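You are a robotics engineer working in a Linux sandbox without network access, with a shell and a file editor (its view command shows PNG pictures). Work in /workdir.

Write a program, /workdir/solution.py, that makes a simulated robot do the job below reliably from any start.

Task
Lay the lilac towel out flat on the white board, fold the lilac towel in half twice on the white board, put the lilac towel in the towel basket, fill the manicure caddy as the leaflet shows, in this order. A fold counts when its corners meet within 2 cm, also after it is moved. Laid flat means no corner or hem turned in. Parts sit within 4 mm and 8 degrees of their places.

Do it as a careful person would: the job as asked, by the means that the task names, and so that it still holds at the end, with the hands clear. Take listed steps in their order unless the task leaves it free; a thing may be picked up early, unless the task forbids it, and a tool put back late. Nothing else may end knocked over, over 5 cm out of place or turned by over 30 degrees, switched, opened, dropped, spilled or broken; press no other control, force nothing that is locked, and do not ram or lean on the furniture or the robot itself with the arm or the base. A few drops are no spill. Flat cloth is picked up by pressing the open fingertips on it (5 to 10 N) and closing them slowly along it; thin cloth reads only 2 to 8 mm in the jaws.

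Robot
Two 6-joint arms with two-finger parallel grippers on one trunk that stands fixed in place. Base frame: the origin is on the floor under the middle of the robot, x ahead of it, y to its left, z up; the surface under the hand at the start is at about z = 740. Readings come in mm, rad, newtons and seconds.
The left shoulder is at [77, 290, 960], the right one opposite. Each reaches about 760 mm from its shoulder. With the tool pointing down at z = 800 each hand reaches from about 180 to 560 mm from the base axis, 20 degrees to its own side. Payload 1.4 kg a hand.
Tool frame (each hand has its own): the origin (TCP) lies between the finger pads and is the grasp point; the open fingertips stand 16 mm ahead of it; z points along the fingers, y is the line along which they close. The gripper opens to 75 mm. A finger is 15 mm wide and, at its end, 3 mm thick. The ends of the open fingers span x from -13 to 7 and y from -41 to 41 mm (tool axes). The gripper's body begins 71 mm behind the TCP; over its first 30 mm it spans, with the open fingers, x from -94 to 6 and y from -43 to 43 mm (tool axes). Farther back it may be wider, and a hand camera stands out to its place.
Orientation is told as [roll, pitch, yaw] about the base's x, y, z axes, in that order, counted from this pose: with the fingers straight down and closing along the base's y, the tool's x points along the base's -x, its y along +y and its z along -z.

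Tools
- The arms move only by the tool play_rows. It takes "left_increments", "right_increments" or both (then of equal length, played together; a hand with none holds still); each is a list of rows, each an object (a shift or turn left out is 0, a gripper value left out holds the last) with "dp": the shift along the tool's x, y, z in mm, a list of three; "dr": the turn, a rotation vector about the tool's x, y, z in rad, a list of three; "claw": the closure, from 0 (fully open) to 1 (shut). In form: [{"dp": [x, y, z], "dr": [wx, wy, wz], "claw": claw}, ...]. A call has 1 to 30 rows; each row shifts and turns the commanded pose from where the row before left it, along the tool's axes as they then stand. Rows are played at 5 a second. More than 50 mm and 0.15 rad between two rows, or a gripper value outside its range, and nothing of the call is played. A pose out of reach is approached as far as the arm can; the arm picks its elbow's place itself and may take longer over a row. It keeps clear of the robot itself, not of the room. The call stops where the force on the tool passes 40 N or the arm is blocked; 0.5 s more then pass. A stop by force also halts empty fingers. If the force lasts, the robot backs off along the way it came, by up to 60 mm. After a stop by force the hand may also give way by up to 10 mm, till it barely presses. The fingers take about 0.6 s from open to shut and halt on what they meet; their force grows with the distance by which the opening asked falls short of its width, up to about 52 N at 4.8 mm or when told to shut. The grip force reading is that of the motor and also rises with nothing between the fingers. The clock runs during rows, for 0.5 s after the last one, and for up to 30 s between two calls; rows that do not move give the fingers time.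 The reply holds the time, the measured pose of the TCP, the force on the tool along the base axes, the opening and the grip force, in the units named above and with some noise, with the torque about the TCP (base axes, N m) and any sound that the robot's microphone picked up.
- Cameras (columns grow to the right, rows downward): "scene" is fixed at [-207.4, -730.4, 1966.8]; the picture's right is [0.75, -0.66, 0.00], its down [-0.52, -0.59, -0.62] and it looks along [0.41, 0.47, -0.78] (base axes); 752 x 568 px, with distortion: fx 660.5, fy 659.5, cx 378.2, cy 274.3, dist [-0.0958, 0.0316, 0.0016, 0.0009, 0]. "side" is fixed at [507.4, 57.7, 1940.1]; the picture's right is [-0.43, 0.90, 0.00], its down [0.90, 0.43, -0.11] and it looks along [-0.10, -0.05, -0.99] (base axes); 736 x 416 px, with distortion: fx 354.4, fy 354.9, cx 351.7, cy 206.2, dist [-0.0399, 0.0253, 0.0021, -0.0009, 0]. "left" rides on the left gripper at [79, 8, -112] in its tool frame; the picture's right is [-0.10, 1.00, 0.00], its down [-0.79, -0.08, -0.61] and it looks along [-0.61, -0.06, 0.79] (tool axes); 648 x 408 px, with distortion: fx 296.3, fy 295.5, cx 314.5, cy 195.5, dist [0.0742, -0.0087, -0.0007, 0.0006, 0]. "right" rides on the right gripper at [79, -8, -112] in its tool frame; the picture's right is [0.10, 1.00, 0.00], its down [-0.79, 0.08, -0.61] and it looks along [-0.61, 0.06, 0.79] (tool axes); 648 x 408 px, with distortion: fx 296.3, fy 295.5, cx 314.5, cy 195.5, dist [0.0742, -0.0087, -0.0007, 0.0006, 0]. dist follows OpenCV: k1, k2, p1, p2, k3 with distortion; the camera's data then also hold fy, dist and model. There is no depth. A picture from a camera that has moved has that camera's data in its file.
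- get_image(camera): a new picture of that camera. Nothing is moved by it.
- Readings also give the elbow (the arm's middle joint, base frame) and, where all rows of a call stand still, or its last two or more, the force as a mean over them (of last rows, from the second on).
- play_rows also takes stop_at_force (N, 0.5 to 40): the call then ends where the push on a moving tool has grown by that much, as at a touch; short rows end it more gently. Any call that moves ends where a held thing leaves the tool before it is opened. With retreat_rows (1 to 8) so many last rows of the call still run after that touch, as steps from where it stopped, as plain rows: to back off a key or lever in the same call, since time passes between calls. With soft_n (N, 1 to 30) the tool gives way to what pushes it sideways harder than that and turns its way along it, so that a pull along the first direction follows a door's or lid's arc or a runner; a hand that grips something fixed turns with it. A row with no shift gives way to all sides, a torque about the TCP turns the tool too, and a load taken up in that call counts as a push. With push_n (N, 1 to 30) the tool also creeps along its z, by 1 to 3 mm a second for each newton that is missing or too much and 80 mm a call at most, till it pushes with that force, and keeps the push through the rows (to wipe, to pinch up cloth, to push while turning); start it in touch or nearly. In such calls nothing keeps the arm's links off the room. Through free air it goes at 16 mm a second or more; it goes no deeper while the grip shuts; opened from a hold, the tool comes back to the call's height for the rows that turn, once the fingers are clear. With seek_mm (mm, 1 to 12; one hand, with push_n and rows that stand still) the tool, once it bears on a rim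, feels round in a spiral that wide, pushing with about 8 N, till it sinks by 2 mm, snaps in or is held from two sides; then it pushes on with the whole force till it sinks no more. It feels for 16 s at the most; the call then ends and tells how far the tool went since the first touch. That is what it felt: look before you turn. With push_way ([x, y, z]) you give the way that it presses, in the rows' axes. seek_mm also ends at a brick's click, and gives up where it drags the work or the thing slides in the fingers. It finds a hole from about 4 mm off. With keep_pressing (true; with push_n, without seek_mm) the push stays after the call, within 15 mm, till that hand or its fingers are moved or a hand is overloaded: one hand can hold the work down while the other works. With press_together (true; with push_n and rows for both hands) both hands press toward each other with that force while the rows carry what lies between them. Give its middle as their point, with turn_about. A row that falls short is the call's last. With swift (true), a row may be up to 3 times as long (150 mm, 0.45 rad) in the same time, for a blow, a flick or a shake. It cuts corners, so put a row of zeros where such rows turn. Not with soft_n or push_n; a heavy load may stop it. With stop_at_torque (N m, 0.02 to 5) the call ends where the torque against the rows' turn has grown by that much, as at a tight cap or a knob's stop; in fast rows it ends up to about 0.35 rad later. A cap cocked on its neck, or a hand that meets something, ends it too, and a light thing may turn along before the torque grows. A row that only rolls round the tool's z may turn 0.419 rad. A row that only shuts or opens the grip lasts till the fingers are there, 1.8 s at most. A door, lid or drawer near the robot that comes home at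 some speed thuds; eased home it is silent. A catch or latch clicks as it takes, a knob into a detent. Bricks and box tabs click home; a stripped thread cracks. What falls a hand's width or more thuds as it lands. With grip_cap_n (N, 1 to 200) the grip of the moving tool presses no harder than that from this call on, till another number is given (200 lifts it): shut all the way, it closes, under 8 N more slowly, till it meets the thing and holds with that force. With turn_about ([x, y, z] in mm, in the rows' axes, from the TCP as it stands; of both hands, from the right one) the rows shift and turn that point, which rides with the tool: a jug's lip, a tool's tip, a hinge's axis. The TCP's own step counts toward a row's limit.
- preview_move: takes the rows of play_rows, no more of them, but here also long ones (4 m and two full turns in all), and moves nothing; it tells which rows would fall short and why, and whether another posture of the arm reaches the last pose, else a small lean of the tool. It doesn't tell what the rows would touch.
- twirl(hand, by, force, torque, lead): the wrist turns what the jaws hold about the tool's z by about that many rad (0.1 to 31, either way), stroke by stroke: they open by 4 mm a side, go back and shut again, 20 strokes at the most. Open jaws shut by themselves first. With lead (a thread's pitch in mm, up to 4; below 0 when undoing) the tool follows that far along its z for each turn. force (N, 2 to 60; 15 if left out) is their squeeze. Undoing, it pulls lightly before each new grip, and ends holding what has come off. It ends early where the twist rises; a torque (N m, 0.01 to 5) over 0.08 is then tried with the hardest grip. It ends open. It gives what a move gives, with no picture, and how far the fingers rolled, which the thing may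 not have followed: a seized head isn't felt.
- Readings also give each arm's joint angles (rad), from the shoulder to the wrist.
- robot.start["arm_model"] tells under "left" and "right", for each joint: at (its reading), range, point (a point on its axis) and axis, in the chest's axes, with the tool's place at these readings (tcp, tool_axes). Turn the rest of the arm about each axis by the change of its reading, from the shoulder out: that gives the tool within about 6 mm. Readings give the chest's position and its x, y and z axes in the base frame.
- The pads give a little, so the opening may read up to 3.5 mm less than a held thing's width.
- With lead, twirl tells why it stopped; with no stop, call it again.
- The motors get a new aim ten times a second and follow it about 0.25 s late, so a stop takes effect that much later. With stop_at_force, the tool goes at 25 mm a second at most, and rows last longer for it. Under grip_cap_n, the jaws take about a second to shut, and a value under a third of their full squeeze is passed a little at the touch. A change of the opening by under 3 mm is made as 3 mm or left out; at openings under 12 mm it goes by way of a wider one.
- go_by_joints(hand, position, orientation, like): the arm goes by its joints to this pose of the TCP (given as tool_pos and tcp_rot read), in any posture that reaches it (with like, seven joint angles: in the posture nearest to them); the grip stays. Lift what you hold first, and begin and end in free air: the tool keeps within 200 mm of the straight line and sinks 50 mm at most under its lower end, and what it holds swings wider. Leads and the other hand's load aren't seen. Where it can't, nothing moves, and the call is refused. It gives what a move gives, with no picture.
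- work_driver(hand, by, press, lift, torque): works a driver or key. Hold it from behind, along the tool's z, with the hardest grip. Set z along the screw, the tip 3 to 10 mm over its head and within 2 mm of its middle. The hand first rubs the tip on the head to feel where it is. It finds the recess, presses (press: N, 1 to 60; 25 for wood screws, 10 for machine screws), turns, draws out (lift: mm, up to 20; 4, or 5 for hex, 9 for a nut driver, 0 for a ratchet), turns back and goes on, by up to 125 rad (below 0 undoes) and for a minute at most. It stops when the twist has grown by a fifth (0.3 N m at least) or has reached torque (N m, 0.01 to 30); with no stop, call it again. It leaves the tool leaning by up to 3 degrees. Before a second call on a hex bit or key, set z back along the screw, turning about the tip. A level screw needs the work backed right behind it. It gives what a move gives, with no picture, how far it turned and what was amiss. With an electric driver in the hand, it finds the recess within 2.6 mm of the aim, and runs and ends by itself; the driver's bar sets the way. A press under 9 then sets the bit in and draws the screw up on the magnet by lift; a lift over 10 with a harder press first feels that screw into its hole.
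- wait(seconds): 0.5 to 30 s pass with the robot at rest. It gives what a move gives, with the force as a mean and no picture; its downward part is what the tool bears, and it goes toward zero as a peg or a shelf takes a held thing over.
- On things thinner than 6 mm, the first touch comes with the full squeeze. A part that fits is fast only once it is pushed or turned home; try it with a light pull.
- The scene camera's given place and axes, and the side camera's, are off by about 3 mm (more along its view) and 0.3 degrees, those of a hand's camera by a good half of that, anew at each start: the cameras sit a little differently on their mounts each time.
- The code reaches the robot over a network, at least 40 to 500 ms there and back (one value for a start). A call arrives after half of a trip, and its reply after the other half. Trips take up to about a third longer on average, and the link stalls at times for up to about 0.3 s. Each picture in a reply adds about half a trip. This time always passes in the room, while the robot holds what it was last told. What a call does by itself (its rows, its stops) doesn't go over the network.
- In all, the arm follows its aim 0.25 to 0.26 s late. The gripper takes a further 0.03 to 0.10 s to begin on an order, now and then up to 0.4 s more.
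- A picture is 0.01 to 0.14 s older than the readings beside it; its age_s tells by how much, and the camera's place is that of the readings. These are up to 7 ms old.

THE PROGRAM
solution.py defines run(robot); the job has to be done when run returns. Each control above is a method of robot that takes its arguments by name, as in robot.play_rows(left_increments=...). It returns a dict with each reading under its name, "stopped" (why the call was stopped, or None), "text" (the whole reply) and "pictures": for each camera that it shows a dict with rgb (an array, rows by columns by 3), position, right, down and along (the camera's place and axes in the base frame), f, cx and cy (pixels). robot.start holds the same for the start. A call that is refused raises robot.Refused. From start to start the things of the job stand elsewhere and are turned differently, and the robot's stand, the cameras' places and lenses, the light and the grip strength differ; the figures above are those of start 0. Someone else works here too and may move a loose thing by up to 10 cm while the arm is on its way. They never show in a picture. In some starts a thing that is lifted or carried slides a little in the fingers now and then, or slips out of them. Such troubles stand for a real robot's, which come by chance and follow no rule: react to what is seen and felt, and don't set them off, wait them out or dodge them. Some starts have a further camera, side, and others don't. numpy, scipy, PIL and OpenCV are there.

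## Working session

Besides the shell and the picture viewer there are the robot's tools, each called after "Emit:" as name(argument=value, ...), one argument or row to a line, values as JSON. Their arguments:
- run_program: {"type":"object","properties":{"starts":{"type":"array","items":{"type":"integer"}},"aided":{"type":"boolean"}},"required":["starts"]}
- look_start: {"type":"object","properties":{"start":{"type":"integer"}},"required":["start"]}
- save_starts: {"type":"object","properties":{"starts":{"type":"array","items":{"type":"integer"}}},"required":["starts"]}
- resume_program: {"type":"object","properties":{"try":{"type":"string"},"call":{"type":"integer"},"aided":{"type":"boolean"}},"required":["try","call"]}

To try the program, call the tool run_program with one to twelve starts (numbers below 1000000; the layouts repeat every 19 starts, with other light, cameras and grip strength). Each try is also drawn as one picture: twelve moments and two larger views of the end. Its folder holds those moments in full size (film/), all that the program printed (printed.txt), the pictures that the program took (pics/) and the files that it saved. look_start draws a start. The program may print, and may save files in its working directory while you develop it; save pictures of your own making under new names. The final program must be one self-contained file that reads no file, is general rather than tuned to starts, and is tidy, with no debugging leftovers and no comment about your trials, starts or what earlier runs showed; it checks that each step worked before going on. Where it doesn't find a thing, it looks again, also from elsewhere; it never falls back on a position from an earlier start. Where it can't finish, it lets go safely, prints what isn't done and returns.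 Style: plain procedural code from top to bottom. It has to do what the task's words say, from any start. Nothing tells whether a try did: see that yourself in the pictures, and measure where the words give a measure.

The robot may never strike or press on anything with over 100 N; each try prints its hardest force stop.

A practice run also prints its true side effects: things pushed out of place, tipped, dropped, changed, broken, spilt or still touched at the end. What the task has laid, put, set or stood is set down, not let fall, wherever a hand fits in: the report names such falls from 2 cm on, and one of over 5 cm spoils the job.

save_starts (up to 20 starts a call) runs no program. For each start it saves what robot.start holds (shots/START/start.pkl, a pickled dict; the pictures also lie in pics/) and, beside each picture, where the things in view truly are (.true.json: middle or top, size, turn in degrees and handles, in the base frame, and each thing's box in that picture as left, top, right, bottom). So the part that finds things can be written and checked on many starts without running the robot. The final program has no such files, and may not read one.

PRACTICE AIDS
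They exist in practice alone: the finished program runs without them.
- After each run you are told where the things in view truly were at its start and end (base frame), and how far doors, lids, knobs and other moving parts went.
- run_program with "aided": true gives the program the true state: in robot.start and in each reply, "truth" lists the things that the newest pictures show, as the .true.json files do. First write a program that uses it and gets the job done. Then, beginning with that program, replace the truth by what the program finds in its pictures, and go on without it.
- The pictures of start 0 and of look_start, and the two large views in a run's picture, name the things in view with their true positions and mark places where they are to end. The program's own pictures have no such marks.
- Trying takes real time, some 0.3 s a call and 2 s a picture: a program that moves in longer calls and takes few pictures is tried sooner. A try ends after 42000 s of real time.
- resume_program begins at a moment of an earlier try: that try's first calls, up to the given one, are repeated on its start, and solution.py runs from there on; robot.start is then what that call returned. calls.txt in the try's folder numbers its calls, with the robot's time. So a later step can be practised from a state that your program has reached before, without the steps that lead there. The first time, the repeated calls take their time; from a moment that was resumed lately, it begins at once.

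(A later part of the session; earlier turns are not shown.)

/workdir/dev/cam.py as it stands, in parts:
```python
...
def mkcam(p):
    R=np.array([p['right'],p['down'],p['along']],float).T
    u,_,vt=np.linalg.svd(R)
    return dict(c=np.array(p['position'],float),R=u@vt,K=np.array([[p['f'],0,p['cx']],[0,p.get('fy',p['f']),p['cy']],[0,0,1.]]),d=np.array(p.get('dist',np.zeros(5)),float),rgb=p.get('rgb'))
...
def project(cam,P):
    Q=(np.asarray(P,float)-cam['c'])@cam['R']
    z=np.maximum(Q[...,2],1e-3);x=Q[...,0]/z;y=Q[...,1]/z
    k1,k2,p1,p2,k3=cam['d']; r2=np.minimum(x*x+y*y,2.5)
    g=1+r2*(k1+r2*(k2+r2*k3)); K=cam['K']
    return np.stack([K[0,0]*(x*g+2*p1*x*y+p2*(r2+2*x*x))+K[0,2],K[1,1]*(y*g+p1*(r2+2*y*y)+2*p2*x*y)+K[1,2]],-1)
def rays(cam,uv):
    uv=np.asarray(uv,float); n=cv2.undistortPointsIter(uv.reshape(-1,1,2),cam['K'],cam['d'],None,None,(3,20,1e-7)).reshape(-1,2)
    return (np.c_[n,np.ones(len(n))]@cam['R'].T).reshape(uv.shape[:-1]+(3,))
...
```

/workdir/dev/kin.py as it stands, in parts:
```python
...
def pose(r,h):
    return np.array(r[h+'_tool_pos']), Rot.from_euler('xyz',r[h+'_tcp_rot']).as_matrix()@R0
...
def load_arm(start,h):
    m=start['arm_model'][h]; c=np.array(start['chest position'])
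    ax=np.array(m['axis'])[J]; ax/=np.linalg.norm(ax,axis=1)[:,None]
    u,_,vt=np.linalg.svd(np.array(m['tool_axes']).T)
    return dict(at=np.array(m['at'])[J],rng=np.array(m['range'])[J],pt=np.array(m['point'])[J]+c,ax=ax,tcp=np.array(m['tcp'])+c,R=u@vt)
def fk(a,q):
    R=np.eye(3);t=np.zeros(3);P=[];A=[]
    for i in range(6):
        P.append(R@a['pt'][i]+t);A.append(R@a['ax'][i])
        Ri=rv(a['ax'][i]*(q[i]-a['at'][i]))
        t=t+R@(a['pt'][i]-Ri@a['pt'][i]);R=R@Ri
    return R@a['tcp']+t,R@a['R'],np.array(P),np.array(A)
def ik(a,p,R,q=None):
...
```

View /workdir/v/m1.png

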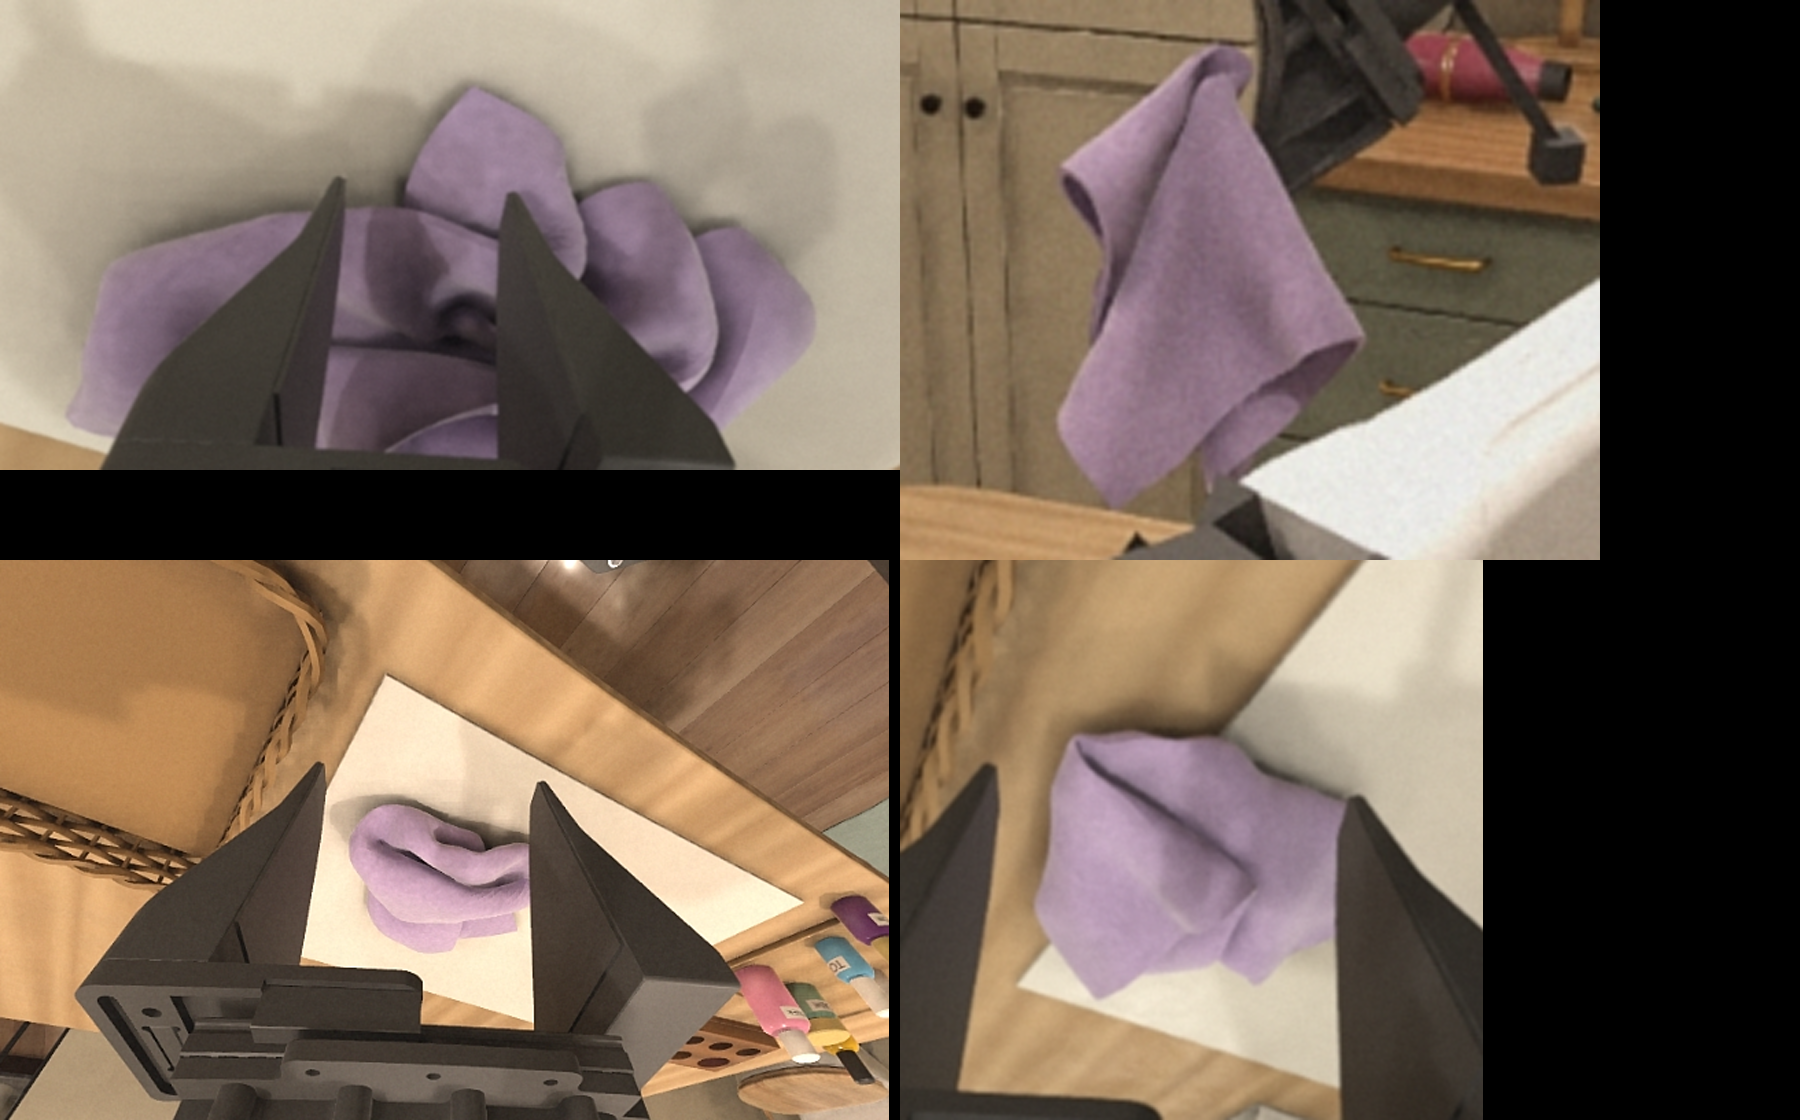

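```bash
cd /workdir; cat > dev/t5.py <<'E'
import sys; sys.path.insert(0,'/workdir/dev')
from cam import *
np.set_printoptions(precision=2,suppress=True,linewidth=200)
for run,st in (('003',0),('004',0),('004',2),('004',5)):
  s=pickle.load(open(f'shots/{st}/start.pkl','rb')); L=pickle.load(open(f'runs/{run}_start{st}/log.pkl','rb'))
  for h in ('left','right'):
    a=load_arm(s,h); DQ=[];TQ=[];MV=[];qp=None
    for l in L:
        if l[0] in('press','too far'): break
        if l[0].startswith('pic'): continue
        r=l[1]; q=np.array(r[h+'_joint angles'])[J]; qm,_=ik(a,*pose(r,h),q); qc,e=ik(a,*l[2][h],q)
        p,R,P,A=fk(a,qm); F=np.array(r[h+'_force']); M=np.array(r[h+'_torque'])
        tau=np.cross(A,p-P)@F/1000+A@M
        if qp is None or np.abs(qc-qp).max()>1e-3:
            DQ.append(qm-qc);TQ.append(tau); MV.append(qc-qp if qp is not None else qc*0)
            if run=='003' and h=='right': print(l[0][:18].ljust(18),'mv',np.degrees(MV[-1]),'dq',np.degrees(qm-qc),'tau',tau)
        qp=qc
    DQ=np.array(DQ);TQ=np.array(TQ);MV=np.array(MV)
    big=np.abs(MV)>0.05
    print(run,st,h,'k',(DQ*TQ).sum(0)/(DQ*DQ).sum(0),'corr',np.array([np.corrcoef(DQ[:,j],TQ[:,j])[0,1] for j in range(6)]),'\n   lag deg',np.array([np.degrees(np.mean((DQ*np.sign(MV))[big[:,j],j])) for j in range(6)]),'sd',np.array([np.degrees(np.std((DQ*np.sign(MV))[big[:,j],j])) for j in range(6)]),'mean',np.degrees(DQ.mean(0)))
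E
python3 dev/t5.py 2>&1 | grep -v Warn
```

```text
003 0 left k [ -7.76 -19.64  60.35 -63.65   8.88  -1.02] corr [-0.16 -0.89  0.97 -0.96  0.71 -0.23] 
   lag deg [-0.26 -1.36 -0.92 -0.55 -0.34 -0.35] sd [0.06 0.08 0.45 0.   0.05 0.02] mean [-0.03  0.04  0.18  0.11  0.08  0.03]
away               mv [-0. -0.  0.  0.  0. -0.] dq [0.37 0.26 1.12 0.22 0.85 0.17] tau [ 0.37  0.4   0.76  0.3  -0.2   0.09]
over               mv [ 47.95  51.   -44.23   9.89   3.31  18.96] dq [-0.24 -1.31  1.62 -1.35  0.16 -0.18] tau [-0.16 -0.06 -0.31 -0.3   0.07  0.03]
small (2, 0, 0)    mv [-0.13  0.51 -0.9   0.38  0.01 -0.12] dq [-0.2  -1.14  1.13 -0.78  0.19 -0.03] tau [ 0.06  0.73  1.6   1.26 -0.01  0.01]
small (2, 0, 0)    mv [-0.13  0.54 -0.95  0.41  0.01 -0.13] dq [-0.21 -1.16  1.1  -0.85  0.19  0.02] tau [-0.07  0.92  1.73  1.3   0.03  0.02]
small (2, 0, 0)    mv [-0.13  0.55 -0.97  0.42  0.01 -0.12] dq [ 0.06 -0.99  0.87 -0.79  0.24  0.17] tau [ 0.23  0.51  0.85  0.59 -0.11 -0.  ]
small (2, 0, 0)    mv [-0.12  0.56 -0.99  0.43  0.01 -0.12] dq [ 0.01 -1.07  0.98 -0.82  0.24  0.12] tau [-0.12  0.62  1.37  1.11  0.05 -0.03]
small (-2, 0, 0)   mv [ 0.12 -0.55  0.97 -0.42 -0.01  0.12] dq [ 0.03 -0.58  0.02 -0.46  0.19  0.09] tau [ 0.37 -0.22  0.06  0.21 -0.17  0.07]
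small (-2, 0, 0)   mv [ 0.12 -0.54  0.97 -0.42 -0.01  0.12] dq [-0.02 -0.   -0.12  0.01  0.17  0.04] tau [ 0.11  0.    0.29  0.33 -0.04 -0.01]
small (-2, 0, 0)   mv [ 0.13 -0.54  0.94 -0.41 -0.01  0.12] dq [-0.09  0.35 -0.13  0.18  0.24 -0.14] tau [-0.09  0.23  0.14 -0.01  0.06 -0.02]
small (-2, 0, 0)   mv [ 0.13 -0.53  0.93 -0.4  -0.01  0.13] dq [-0.18  0.69  0.25  0.22  0.28 -0.24] tau [ 0.4  -0.42 -1.03 -0.86 -0.15  0.03]
small (0, 2, 0)    mv [ 0.22  0.31 -0.54  0.23 -0.02  0.22] dq [-0.21  0.46  0.74  0.06  0.29 -0.38] tau [-0.34 -0.07 -0.1  -0.04  0.17 -0.06]
small (0, 2, 0)    mv [ 0.22  0.31 -0.55  0.24 -0.02  0.22] dq [-0.19  0.17  1.2  -0.09  0.3  -0.48] tau [-0.06  0.47  0.35  0.06  0.04 -0.03]
small (0, 2, 0)    mv [ 0.22  0.32 -0.56  0.24 -0.02  0.21] dq [-0.16 -0.1   1.26 -0.28  0.36 -0.45] tau [-0.14  0.44  0.67  0.45  0.07 -0.06]
small (0, 2, 0)    mv [ 0.22  0.31 -0.55  0.24 -0.02  0.21] dq [-0.34 -0.36  0.92 -0.5   0.29 -0.57] tau [-0.2   0.1  -0.12 -0.19  0.09 -0.02]
small (0, -2, 0)   mv [-0.21 -0.32  0.56 -0.24  0.02 -0.21] dq [-0.14 -0.05  0.39 -0.28  0.32 -0.36] tau [-0.13 -0.33 -0.38 -0.23  0.05 -0.02]
small (0, -2, 0)   mv [-0.22 -0.31  0.55 -0.24  0.02 -0.21] dq [ 0.03  0.27 -0.13 -0.08  0.3  -0.15] tau [-0.12 -0.7  -0.83 -0.44  0.06 -0.03]
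small (0, -2, 0)   mv [-0.22 -0.31  0.55 -0.24  0.02 -0.22] dq [ 0.02  0.45 -0.13 -0.03  0.28 -0.03] tau [-0.32 -0.5  -1.16 -0.95  0.12 -0.01]
small (0, -2, 0)   mv [-0.22 -0.31  0.54 -0.23  0.02 -0.22] dq [0.21 0.72 0.35 0.08 0.24 0.15] tau [-0.31 -0.15 -0.58 -0.55  0.16 -0.05]
small (0, 0, -3)   mv [ 0.    0.03  0.63 -0.66  0.   -0.  ] dq [0.19 0.74 0.16 0.25 0.24 0.13] tau [-0.04 -0.31 -0.15  0.08  0.04  0.02]
small (0, 0, -3)   mv [-0.    0.05  0.59 -0.64  0.    0.  ] dq [ 0.23  0.65 -0.32  0.54  0.24  0.18] tau [ 0.16  0.05 -0.47 -0.56 -0.04 -0.01]
small (0, 0, -3)   mv [-0.    0.06  0.59 -0.64 -0.    0.  ] dq [0.22 0.42 0.12 0.21 0.25 0.16] tau [ 0.37 -0.46 -1.16 -0.98 -0.15  0.05]
small (0, 0, 3)    mv [-0.   -0.07 -0.56  0.63  0.   -0.  ] dq [ 0.25  0.46  0.65 -0.36  0.24  0.19] tau [-0.02 -0.22 -1.12 -1.08  0.01  0.02]
small (0, 0, 3)    mv [-0.   -0.03 -0.62  0.66 -0.    0.  ] dq [ 0.18  0.75  0.89 -0.55  0.3   0.12] tau [ 0.02  0.78  0.81  0.32 -0.    0.06]
small (0, 0, 3)    mv [-0.   -0.04 -0.62  0.66 -0.    0.  ] dq [ 0.22  0.75  1.28 -1.04  0.3   0.16] tau [ 0.41  0.67  0.32 -0.16 -0.17  0.06]
003 0 right k [ 29.35 -14.96  25.96 -26.91  -2.53   4.84] corr [ 0.42 -0.4   0.57 -0.46 -0.31  0.54] 
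   lag deg [-0.24 -1.31 -1.62 -1.35  0.16 -0.18] sd [0. 0. 0. 0. 0. 0.] mean [ 0.    0.02  0.59 -0.27  0.28 -0.06]
004 0 left k [ 22.18 -10.76  11.23  -7.91   0.98   7.55] corr [ 0.32 -0.46  0.19 -0.08  0.14  0.74] 
   lag deg [-0.04 -0.51  0.28  0.03 -0.6  -0.51] sd [0.13 0.79 0.95 0.6  0.19 0.22] mean [-0.04 -0.17  0.13 -0.06  0.13  0.07]
004 0 right k [ 35.48 -13.55  68.73 -25.26   2.32   3.47] corr [ 0.58 -0.52  0.79 -0.37  0.16  0.47] 
   lag deg [-0.24 -0.79 -0.2  -0.54 -0.48 -0.29] sd [0.16 0.61 0.61 0.35 0.4  0.23] mean [ 0.03 -0.05  0.27 -0.1   0.26  0.15]
004 2 left k [ 21.2  -20.12  60.    10.91  -1.2    1.29] corr [ 0.55 -0.67  0.77  0.09  0.06  0.14] 
   lag deg [-0.33 -0.54 -0.42 -0.24 -0.6  -0.42] sd [0.16 0.46 0.34 0.37 0.17 0.1 ] mean [ 0.08  0.01 -0.09  0.07  0.19  0.  ]
004 2 right k [ 30.21 -23.72  57.57 -42.8    3.87   2.59] corr [ 0.39 -0.5   0.73 -0.46  0.43  0.2 ] 
   lag deg [-0.2  -0.9  -0.6  -0.33 -0.73 -0.35] sd [0.08 0.47 0.65 0.61 0.12 0.28] mean [ 0.04 -0.53  0.57 -0.38  0.1  -0.03]
004 5 left k [  5.98 -16.92  63.16 -22.51   2.34   2.84] corr [ 0.06 -0.53  0.78 -0.4   0.33  0.29] 
   lag deg [-0.2  -0.4  -0.22 -0.37 -0.34 -0.48] sd [0.12 0.73 0.49 0.34 0.33 0.13] mean [ 0.09 -0.03 -0.06  0.21  0.22  0.05]
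004 5 right k [-10.84 -21.95  24.24 -20.62   4.66   7.81] corr [-0.38 -0.88  0.79 -0.56  0.74  0.48] 
   lag deg [-0.23 -0.45 -0.64 -0.74 -0.53 -0.36] sd [0.11 0.68 1.43 1.   0.17 0.19] mean [ 0.02  0.1  -0.41  0.12  0.26  0.18]
```

```bash
cd /workdir; python3 -c "
import cv2,numpy as np,sys
sys.path.insert(0,'dev'); from mont import mont
ims=[]
for f in ['runs/004_start2/pics/054_right.png','runs/004_start2/pics/058_right.png','runs/004_start0/pics/067_right.png']:
    a=cv2.imread(f); a=(255*(a/255.)**0.6).astype(np.uint8); a=cv2.resize(a[130:],None,fx=2.5,fy=2.5,interpolation=cv2.INTER_CUBIC)
    for x in range(0,648,50): cv2.line(a,(int(x*2.5),0),(int(x*2.5),2000),(0,255,0),1); cv2.putText(a,str(x),(int(x*2.5)+2,12),0,0.5,(0,0,255),1)
    for y in range(150,408,50): cv2.line(a,(0,int((y-130)*2.5)),(2000,int((y-130)*2.5)),(0,255,0),1); cv2.putText(a,str(y),(2,int((y-130)*2.5)-2),0,0.5,(0,0,255),1)
    ims.append(a)
cv2.imwrite('v/m1.png',np.vstack(ims))
"
```

```text
(no output)
```

View /workdir/v/m1.png

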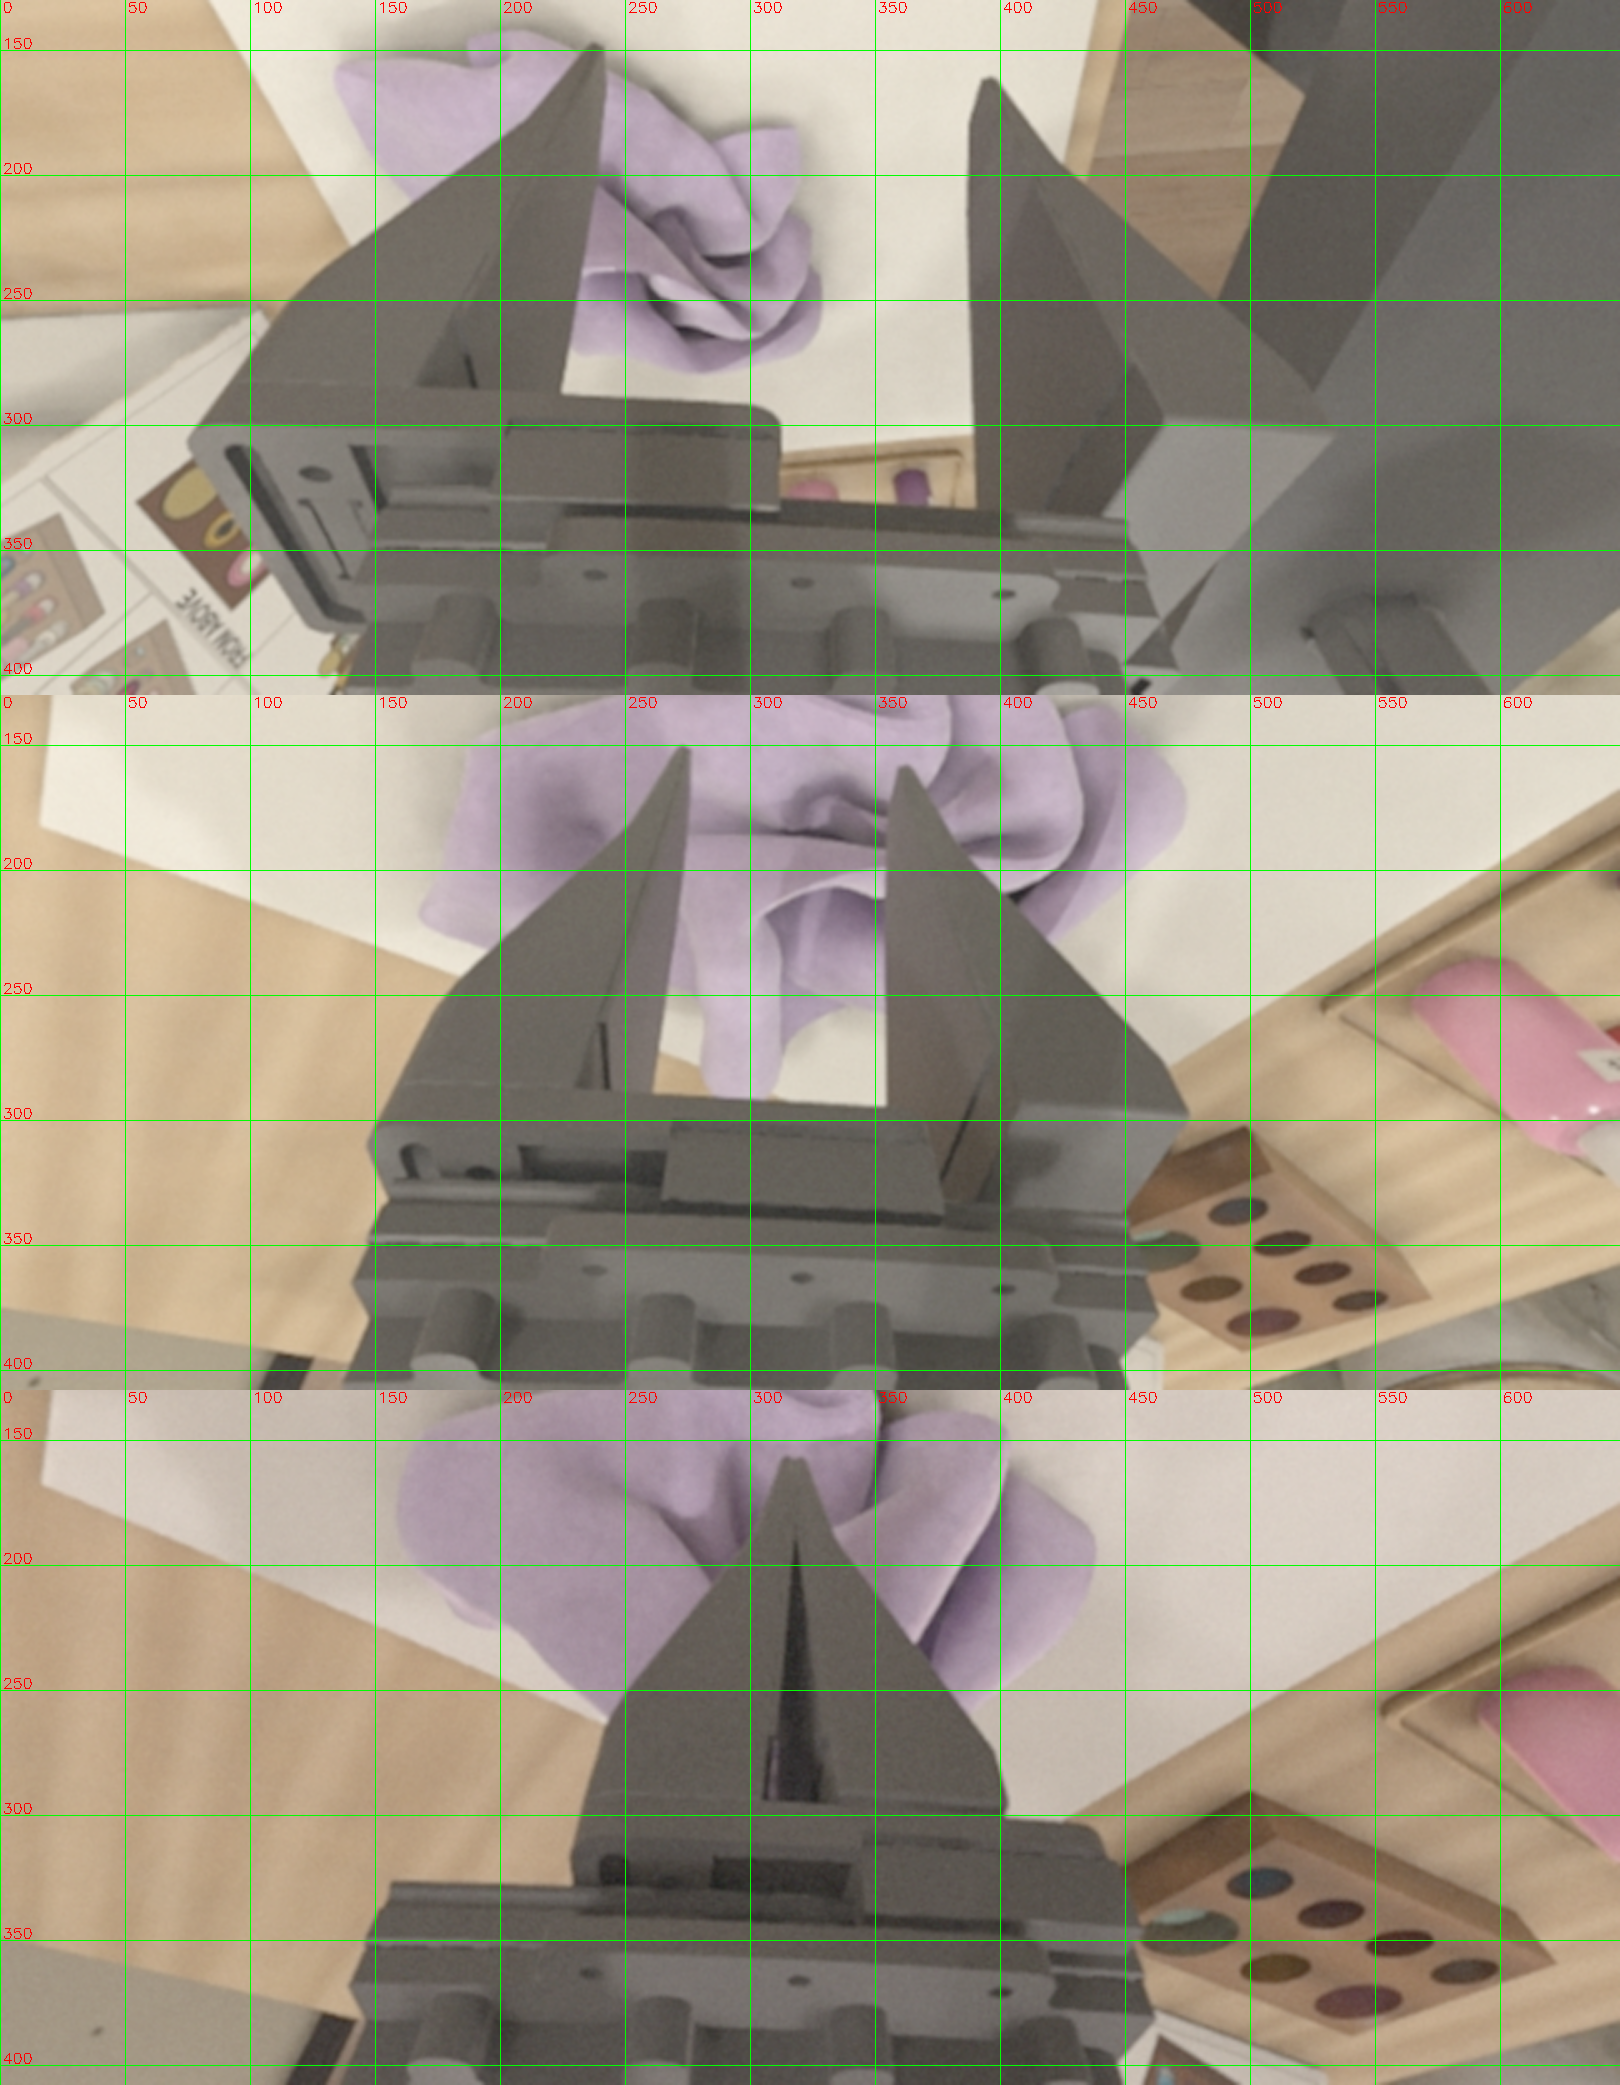

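```bash
cd /workdir; cat > dev/t6.py <<'E'
import sys; sys.path.insert(0,'/workdir/dev')
from cam import *
from scipy.optimize import least_squares
np.set_printoptions(precision=1,suppress=True,linewidth=200)
s=pickle.load(open('shots/2/start.pkl','rb'))
for h in ('left','right'):
    cam=mkcam(s['pictures'][h]); p,R=pose(s,h); tc=dict(cam,c=R.T@(cam['c']-p),R=R.T@cam['R']); print(tc['c'],np.round(tc['R'].T,4).tolist())
obs={'tip_in':[(-1,75,241,149),(-1,41,276,152),(1,75,393,161),(1,41,359,159),(1,0,317,157)],
'tip_out':[(-1,75,234,148),(-1,41,270,151),(1,75,399,162),(1,41,365,159),(1,0,322,157),(-1,0,313,157)],
'knee':[(-1,75,210,179),(-1,41,250,183),(1,75,423,195),(1,41,385,193),(1,0,335,190),(-1,0,302,189)],
'out2':[(-1,75,126,241),(-1,41,180,249),(-1,0,245,258),(1,41,463,274),(1,0,397,273)],
'base':[(1,75,534,304),(1,41,476,298),(1,0,403,296)],
'baseL':[(-1,75,76,305),(-1,41,147,309),(-1,0,228,317)],
'back':[(-1,75,241,168),(-1,41,275,172),(1,75,388,180),(1,41,355,178)],
'basein':[(1,75,466,297),(1,41,408,293)],
}
for k,o in obs.items():
    f=lambda x:np.concatenate([project(tc,[x[0],sg*(x[1]+w/2),x[2]])-[u,v] for sg,w,u,v in o])
    r=least_squares(f,[0,0,0]); print(k,r.x,np.abs(r.fun).max().round(1))
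for uv,sg,w in (((224,288),-1,75),((390,335),1,75),((389,250),1,75),((232,240),-1,75)):
    d=rays(tc,uv); print('inner back edge if y=pad plane',tc['c']+d*(sg*w/2-tc['c'][1])/d[1])
E
python3 dev/t6.py
```

```text
[  79.3    8.2 -112.5] [[-0.0962, 0.9954, -0.0003], [-0.7881, -0.0764, -0.6108], [-0.608, -0.0586, 0.7918]]
[  78.7   -7.6 -112.5] [[0.0982, 0.9952, 0.0004], [-0.7885, 0.078, -0.61], [-0.6071, 0.0595, 0.7924]]
tip_in [ 7.3 -0.5 12.3] 3.4
tip_out [9.  1.7 9.3] 2.8
knee [  8.1   6.4 -15.3] 4.6
out2 [  4.2  23.5 -49.4] 13.2
base [  6.6  25.2 -61.5] 2.0
baseL [  2.3  23.5 -67.6] 4.3
back [ 0.2 -1.7  6.5] 2.2
basein [  5.7   6.5 -60.4] 0.2
inner back edge if y=pad plane [-42.8 -37.5 -29.2]
inner back edge if y=pad plane [-45.5  37.5 -45.7]
inner back edge if y=pad plane [-23.1  37.5 -17.2]
inner back edge if y=pad plane [-31.4 -37.5  -9.8]
```

```bash
mkdir -p /workdir/src; cd /workdir; cat > src/10_head.py <<'E'
"""Flatten, fold and put away the lilac towel, then fill the manicure caddy.

Lengths are in mm, angles in rad, places in the base frame. The hand cameras do the seeing. The white
board and the caddy have known shapes, so every picture of them also corrects the arms' readings.
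"""
from types import SimpleNamespace

import cv2
import numpy as np
from scipy import ndimage
from scipy.spatial.transform import Rotation

HANDS = ("left", "right")
SIDE = {"left": 1.0, "right": -1.0}
OTHER = {"left": "right", "right": "left"}
UP = np.array([0.0, 0.0, 1.0])

TABLE_Z = 740.0
BOARD_Z = 745.0
BOARD_SIZE = np.array([360.0, 440.0])


class GiveUp(Exception):
    """A step cannot be finished."""


E
cat > src/20_kin.py <<'E'
# ---------------------------------------------------------------- geometry and the arms' kinematics

UPPER_ARM, FOREARM, FOREARM_BEND, WRIST_LINK = 264.0, 252.2, 0.2397, 74.0
TOOL_OFFSET = np.array([44.0, 0.0, 166.3])
JOINT_LOW = np.array([-2.5, -1.0, 0.50, -1.45, -1.45, -1.98])
JOINT_HIGH = np.array([2.5, 2.0, 2.90, 1.48, 1.45, 1.98])
JOINT_STIFFNESS = np.array([80.0, 80.0, 80.0, 10.0, 10.0, 10.0])
JOINT_DRAG = np.radians([0.22, 1.0, 1.0, 0.7, 0.5, 0.4])
FINGERTIP = 16.0


def unit(v):
    v = np.asarray(v, float)
    return v / (np.linalg.norm(v, axis=-1, keepdims=True) + 1e-12)


def norm(v):
    return np.linalg.norm(v, axis=-1)


def wrap(angle):
    return (angle + np.pi) % (2 * np.pi) - np.pi


def heading(angle):
    return np.stack([np.cos(angle), np.sin(angle)], -1)


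def bearing(v):
    return np.arctan2(v[..., 1], v[..., 0])


def at_height(xy, z):
    xy = np.asarray(xy, float)[..., :2]
    return np.concatenate([xy, np.broadcast_to(np.asarray(z, float), xy.shape[:-1])[..., None]], -1)


def turn(axis, angle):
    """Rotation matrices about the x, y or z axis (0, 1, 2)."""
    angle = np.asarray(angle, float)
    i, j = (axis + 1) % 3, (axis + 2) % 3
    m = np.zeros(angle.shape + (3, 3))
    m[..., axis, axis] = 1
    m[..., i, i] = m[..., j, j] = np.cos(angle)
    m[..., j, i] = np.sin(angle)
    m[..., i, j] = -m[..., j, i]
    return m


def rot_of(vector):
    return cv2.Rodrigues(np.asarray(vector, float))[0]


def vec_of(matrix):
    return Rotation.from_matrix(matrix).as_rotvec()


def tool_axes(yaw, pitch):
    """Fingers down and closing level, leaning forward by pitch, facing the way yaw."""
    return turn(2, yaw) @ turn(1, np.pi - np.asarray(pitch, float))


def arm_base(hand):
    return np.array([60.0, 300.0 * SIDE[hand], 960.0])


def azimuth(hand, place):
    return bearing(np.asarray(place)[..., :2] - arm_base(hand)[:2])


def chain(hand, q):
    """The tool's place and axes, and a point on and the direction of each joint's axis."""
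    plane = turn(2, q[0])
    tilt = np.cumsum(q[1:4])
    shoulder = arm_base(hand) + 20.0 * plane[:, 0]
    elbow = shoulder + UPPER_ARM * plane @ turn(1, tilt[0])[:, 2]
    wrist = elbow + FOREARM * plane @ turn(1, tilt[1] - FOREARM_BEND)[:, 2]
    link = plane @ turn(1, tilt[2])
    cross = wrist + WRIST_LINK * link[:, 2]
    axes = link @ turn(0, q[4]) @ turn(2, q[5])
    points = np.array([arm_base(hand), shoulder, elbow, wrist, cross, cross])
    ways = np.array([UP, plane[:, 1], plane[:, 1], plane[:, 1], link[:, 0], axes[:, 2]])
    return cross + axes @ TOOL_OFFSET, axes, points, ways


def joints_for(hand, place, axes):
    """Joint angles for tool poses; a pose that is too far gives a straight elbow."""
    cross = place - axes @ TOOL_OFFSET - arm_base(hand)
    swing = bearing(cross)
    m = turn(2, -swing) @ axes
    tilt = np.arctan2(m[..., 0, 2], m[..., 2, 2]) % (2 * np.pi)
    out = norm(cross[..., :2]) - 20.0 - WRIST_LINK * np.sin(tilt)
    high = cross[..., 2] - WRIST_LINK * np.cos(tilt)
    bend = np.arccos(np.clip((out ** 2 + high ** 2 - UPPER_ARM ** 2 - FOREARM ** 2) / (2 * UPPER_ARM * FOREARM), -1, 1))
    shoulder = np.arctan2(out, high) - np.arctan2(FOREARM * np.sin(bend), UPPER_ARM + FOREARM * np.cos(bend))
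    elbow = bend + FOREARM_BEND
    return np.stack([swing, shoulder, elbow, tilt - shoulder - elbow, -np.arcsin(np.clip(m[..., 1, 2], -1, 1)),
                     np.arctan2(m[..., 1, 0], m[..., 1, 1])], -1)


def joint_room(q):
    """How far the joints are from their ends; below zero is out of reach."""
    return np.minimum(q - JOINT_LOW, JOINT_HIGH - q).min(-1)


def read_pose(reply, hand):
    axes = Rotation.from_euler("xyz", reply[hand + "_tcp_rot"]).as_matrix() @ tool_axes(0.0, 0.0)
    return np.array(reply[hand + "_tool_pos"], float), axes


E
cat > dev/build.py <<'E'
import glob,sys
def source(upto='99'):
    return ''.join(open(f).read() for f in sorted(glob.glob('/workdir/src/*.py')) if f.split('/')[-1][:2]<=upto)
if __name__=='__main__':
    s=source(sys.argv[2] if len(sys.argv)>2 else '99')
    open('/workdir/dev/core.py','w').write(s)
    if len(sys.argv)>1:
        open('/workdir/solution.py','w').write(s+(open(sys.argv[1]).read() if sys.argv[1]!='-' else ''))
E
python3 dev/build.py; cat > dev/t7.py <<'E'
import sys,pickle; sys.path.insert(0,'/workdir/dev')
from core import *
np.set_printoptions(precision=3,suppress=True,linewidth=200)
L=pickle.load(open('runs/004_start2/log.pkl','rb'))
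for l in L[::9]:
    if l[0].startswith('pic'): continue
    for h in HANDS:
        p,R=read_pose(l[1],h); q=joints_for(h,p,R); print(h,q,np.array(l[1][h+'_joint angles']),chain(h,q)[0]-p)
E
python3 dev/t7.py
```

```text
left [ 0.998  0.021  1.87   1.164 -0.014 -0.002] [-0.998  0.021  0.     1.871  1.162  1.585  0.002] [0. 0. 0.]
right [-0.999  0.019  1.872  1.156  0.011 -0.001] [-1.     0.019  0.     1.873  1.155  1.581 -0.002] [-0.  0. -0.]
left [-0.489  0.661  1.156  1.183  0.142  0.843] [ 0.489  0.66   0.     1.159  1.182  1.428 -0.845] [-0.  0.  0.]
right [-1.003  0.023  1.863  1.155  0.01  -0.001] [-1.004  0.023  0.     1.866  1.154  1.581 -0.002] [ 0.  0. -0.]
left [ 0.993  0.031  1.856  1.158 -0.017  0.008] [-0.993  0.03   0.     1.859  1.157  1.587 -0.009] [-0. -0. -0.]
right [ 1.11   0.718  1.01   1.465  0.094 -1.049] [ 1.11   0.719  0.     1.009  1.466  1.663 -1.049] [0. 0. 0.]
left [0.995 0.029 1.86  1.147 0.008 0.011] [-0.997  0.028  0.     1.862  1.145  1.562 -0.012] [0. 0. 0.]
right [0.516 0.372 1.746 0.661 0.017 0.014] [0.517 0.372 0.    1.749 0.658 1.588 0.014] [-0.  0.  0.]
```

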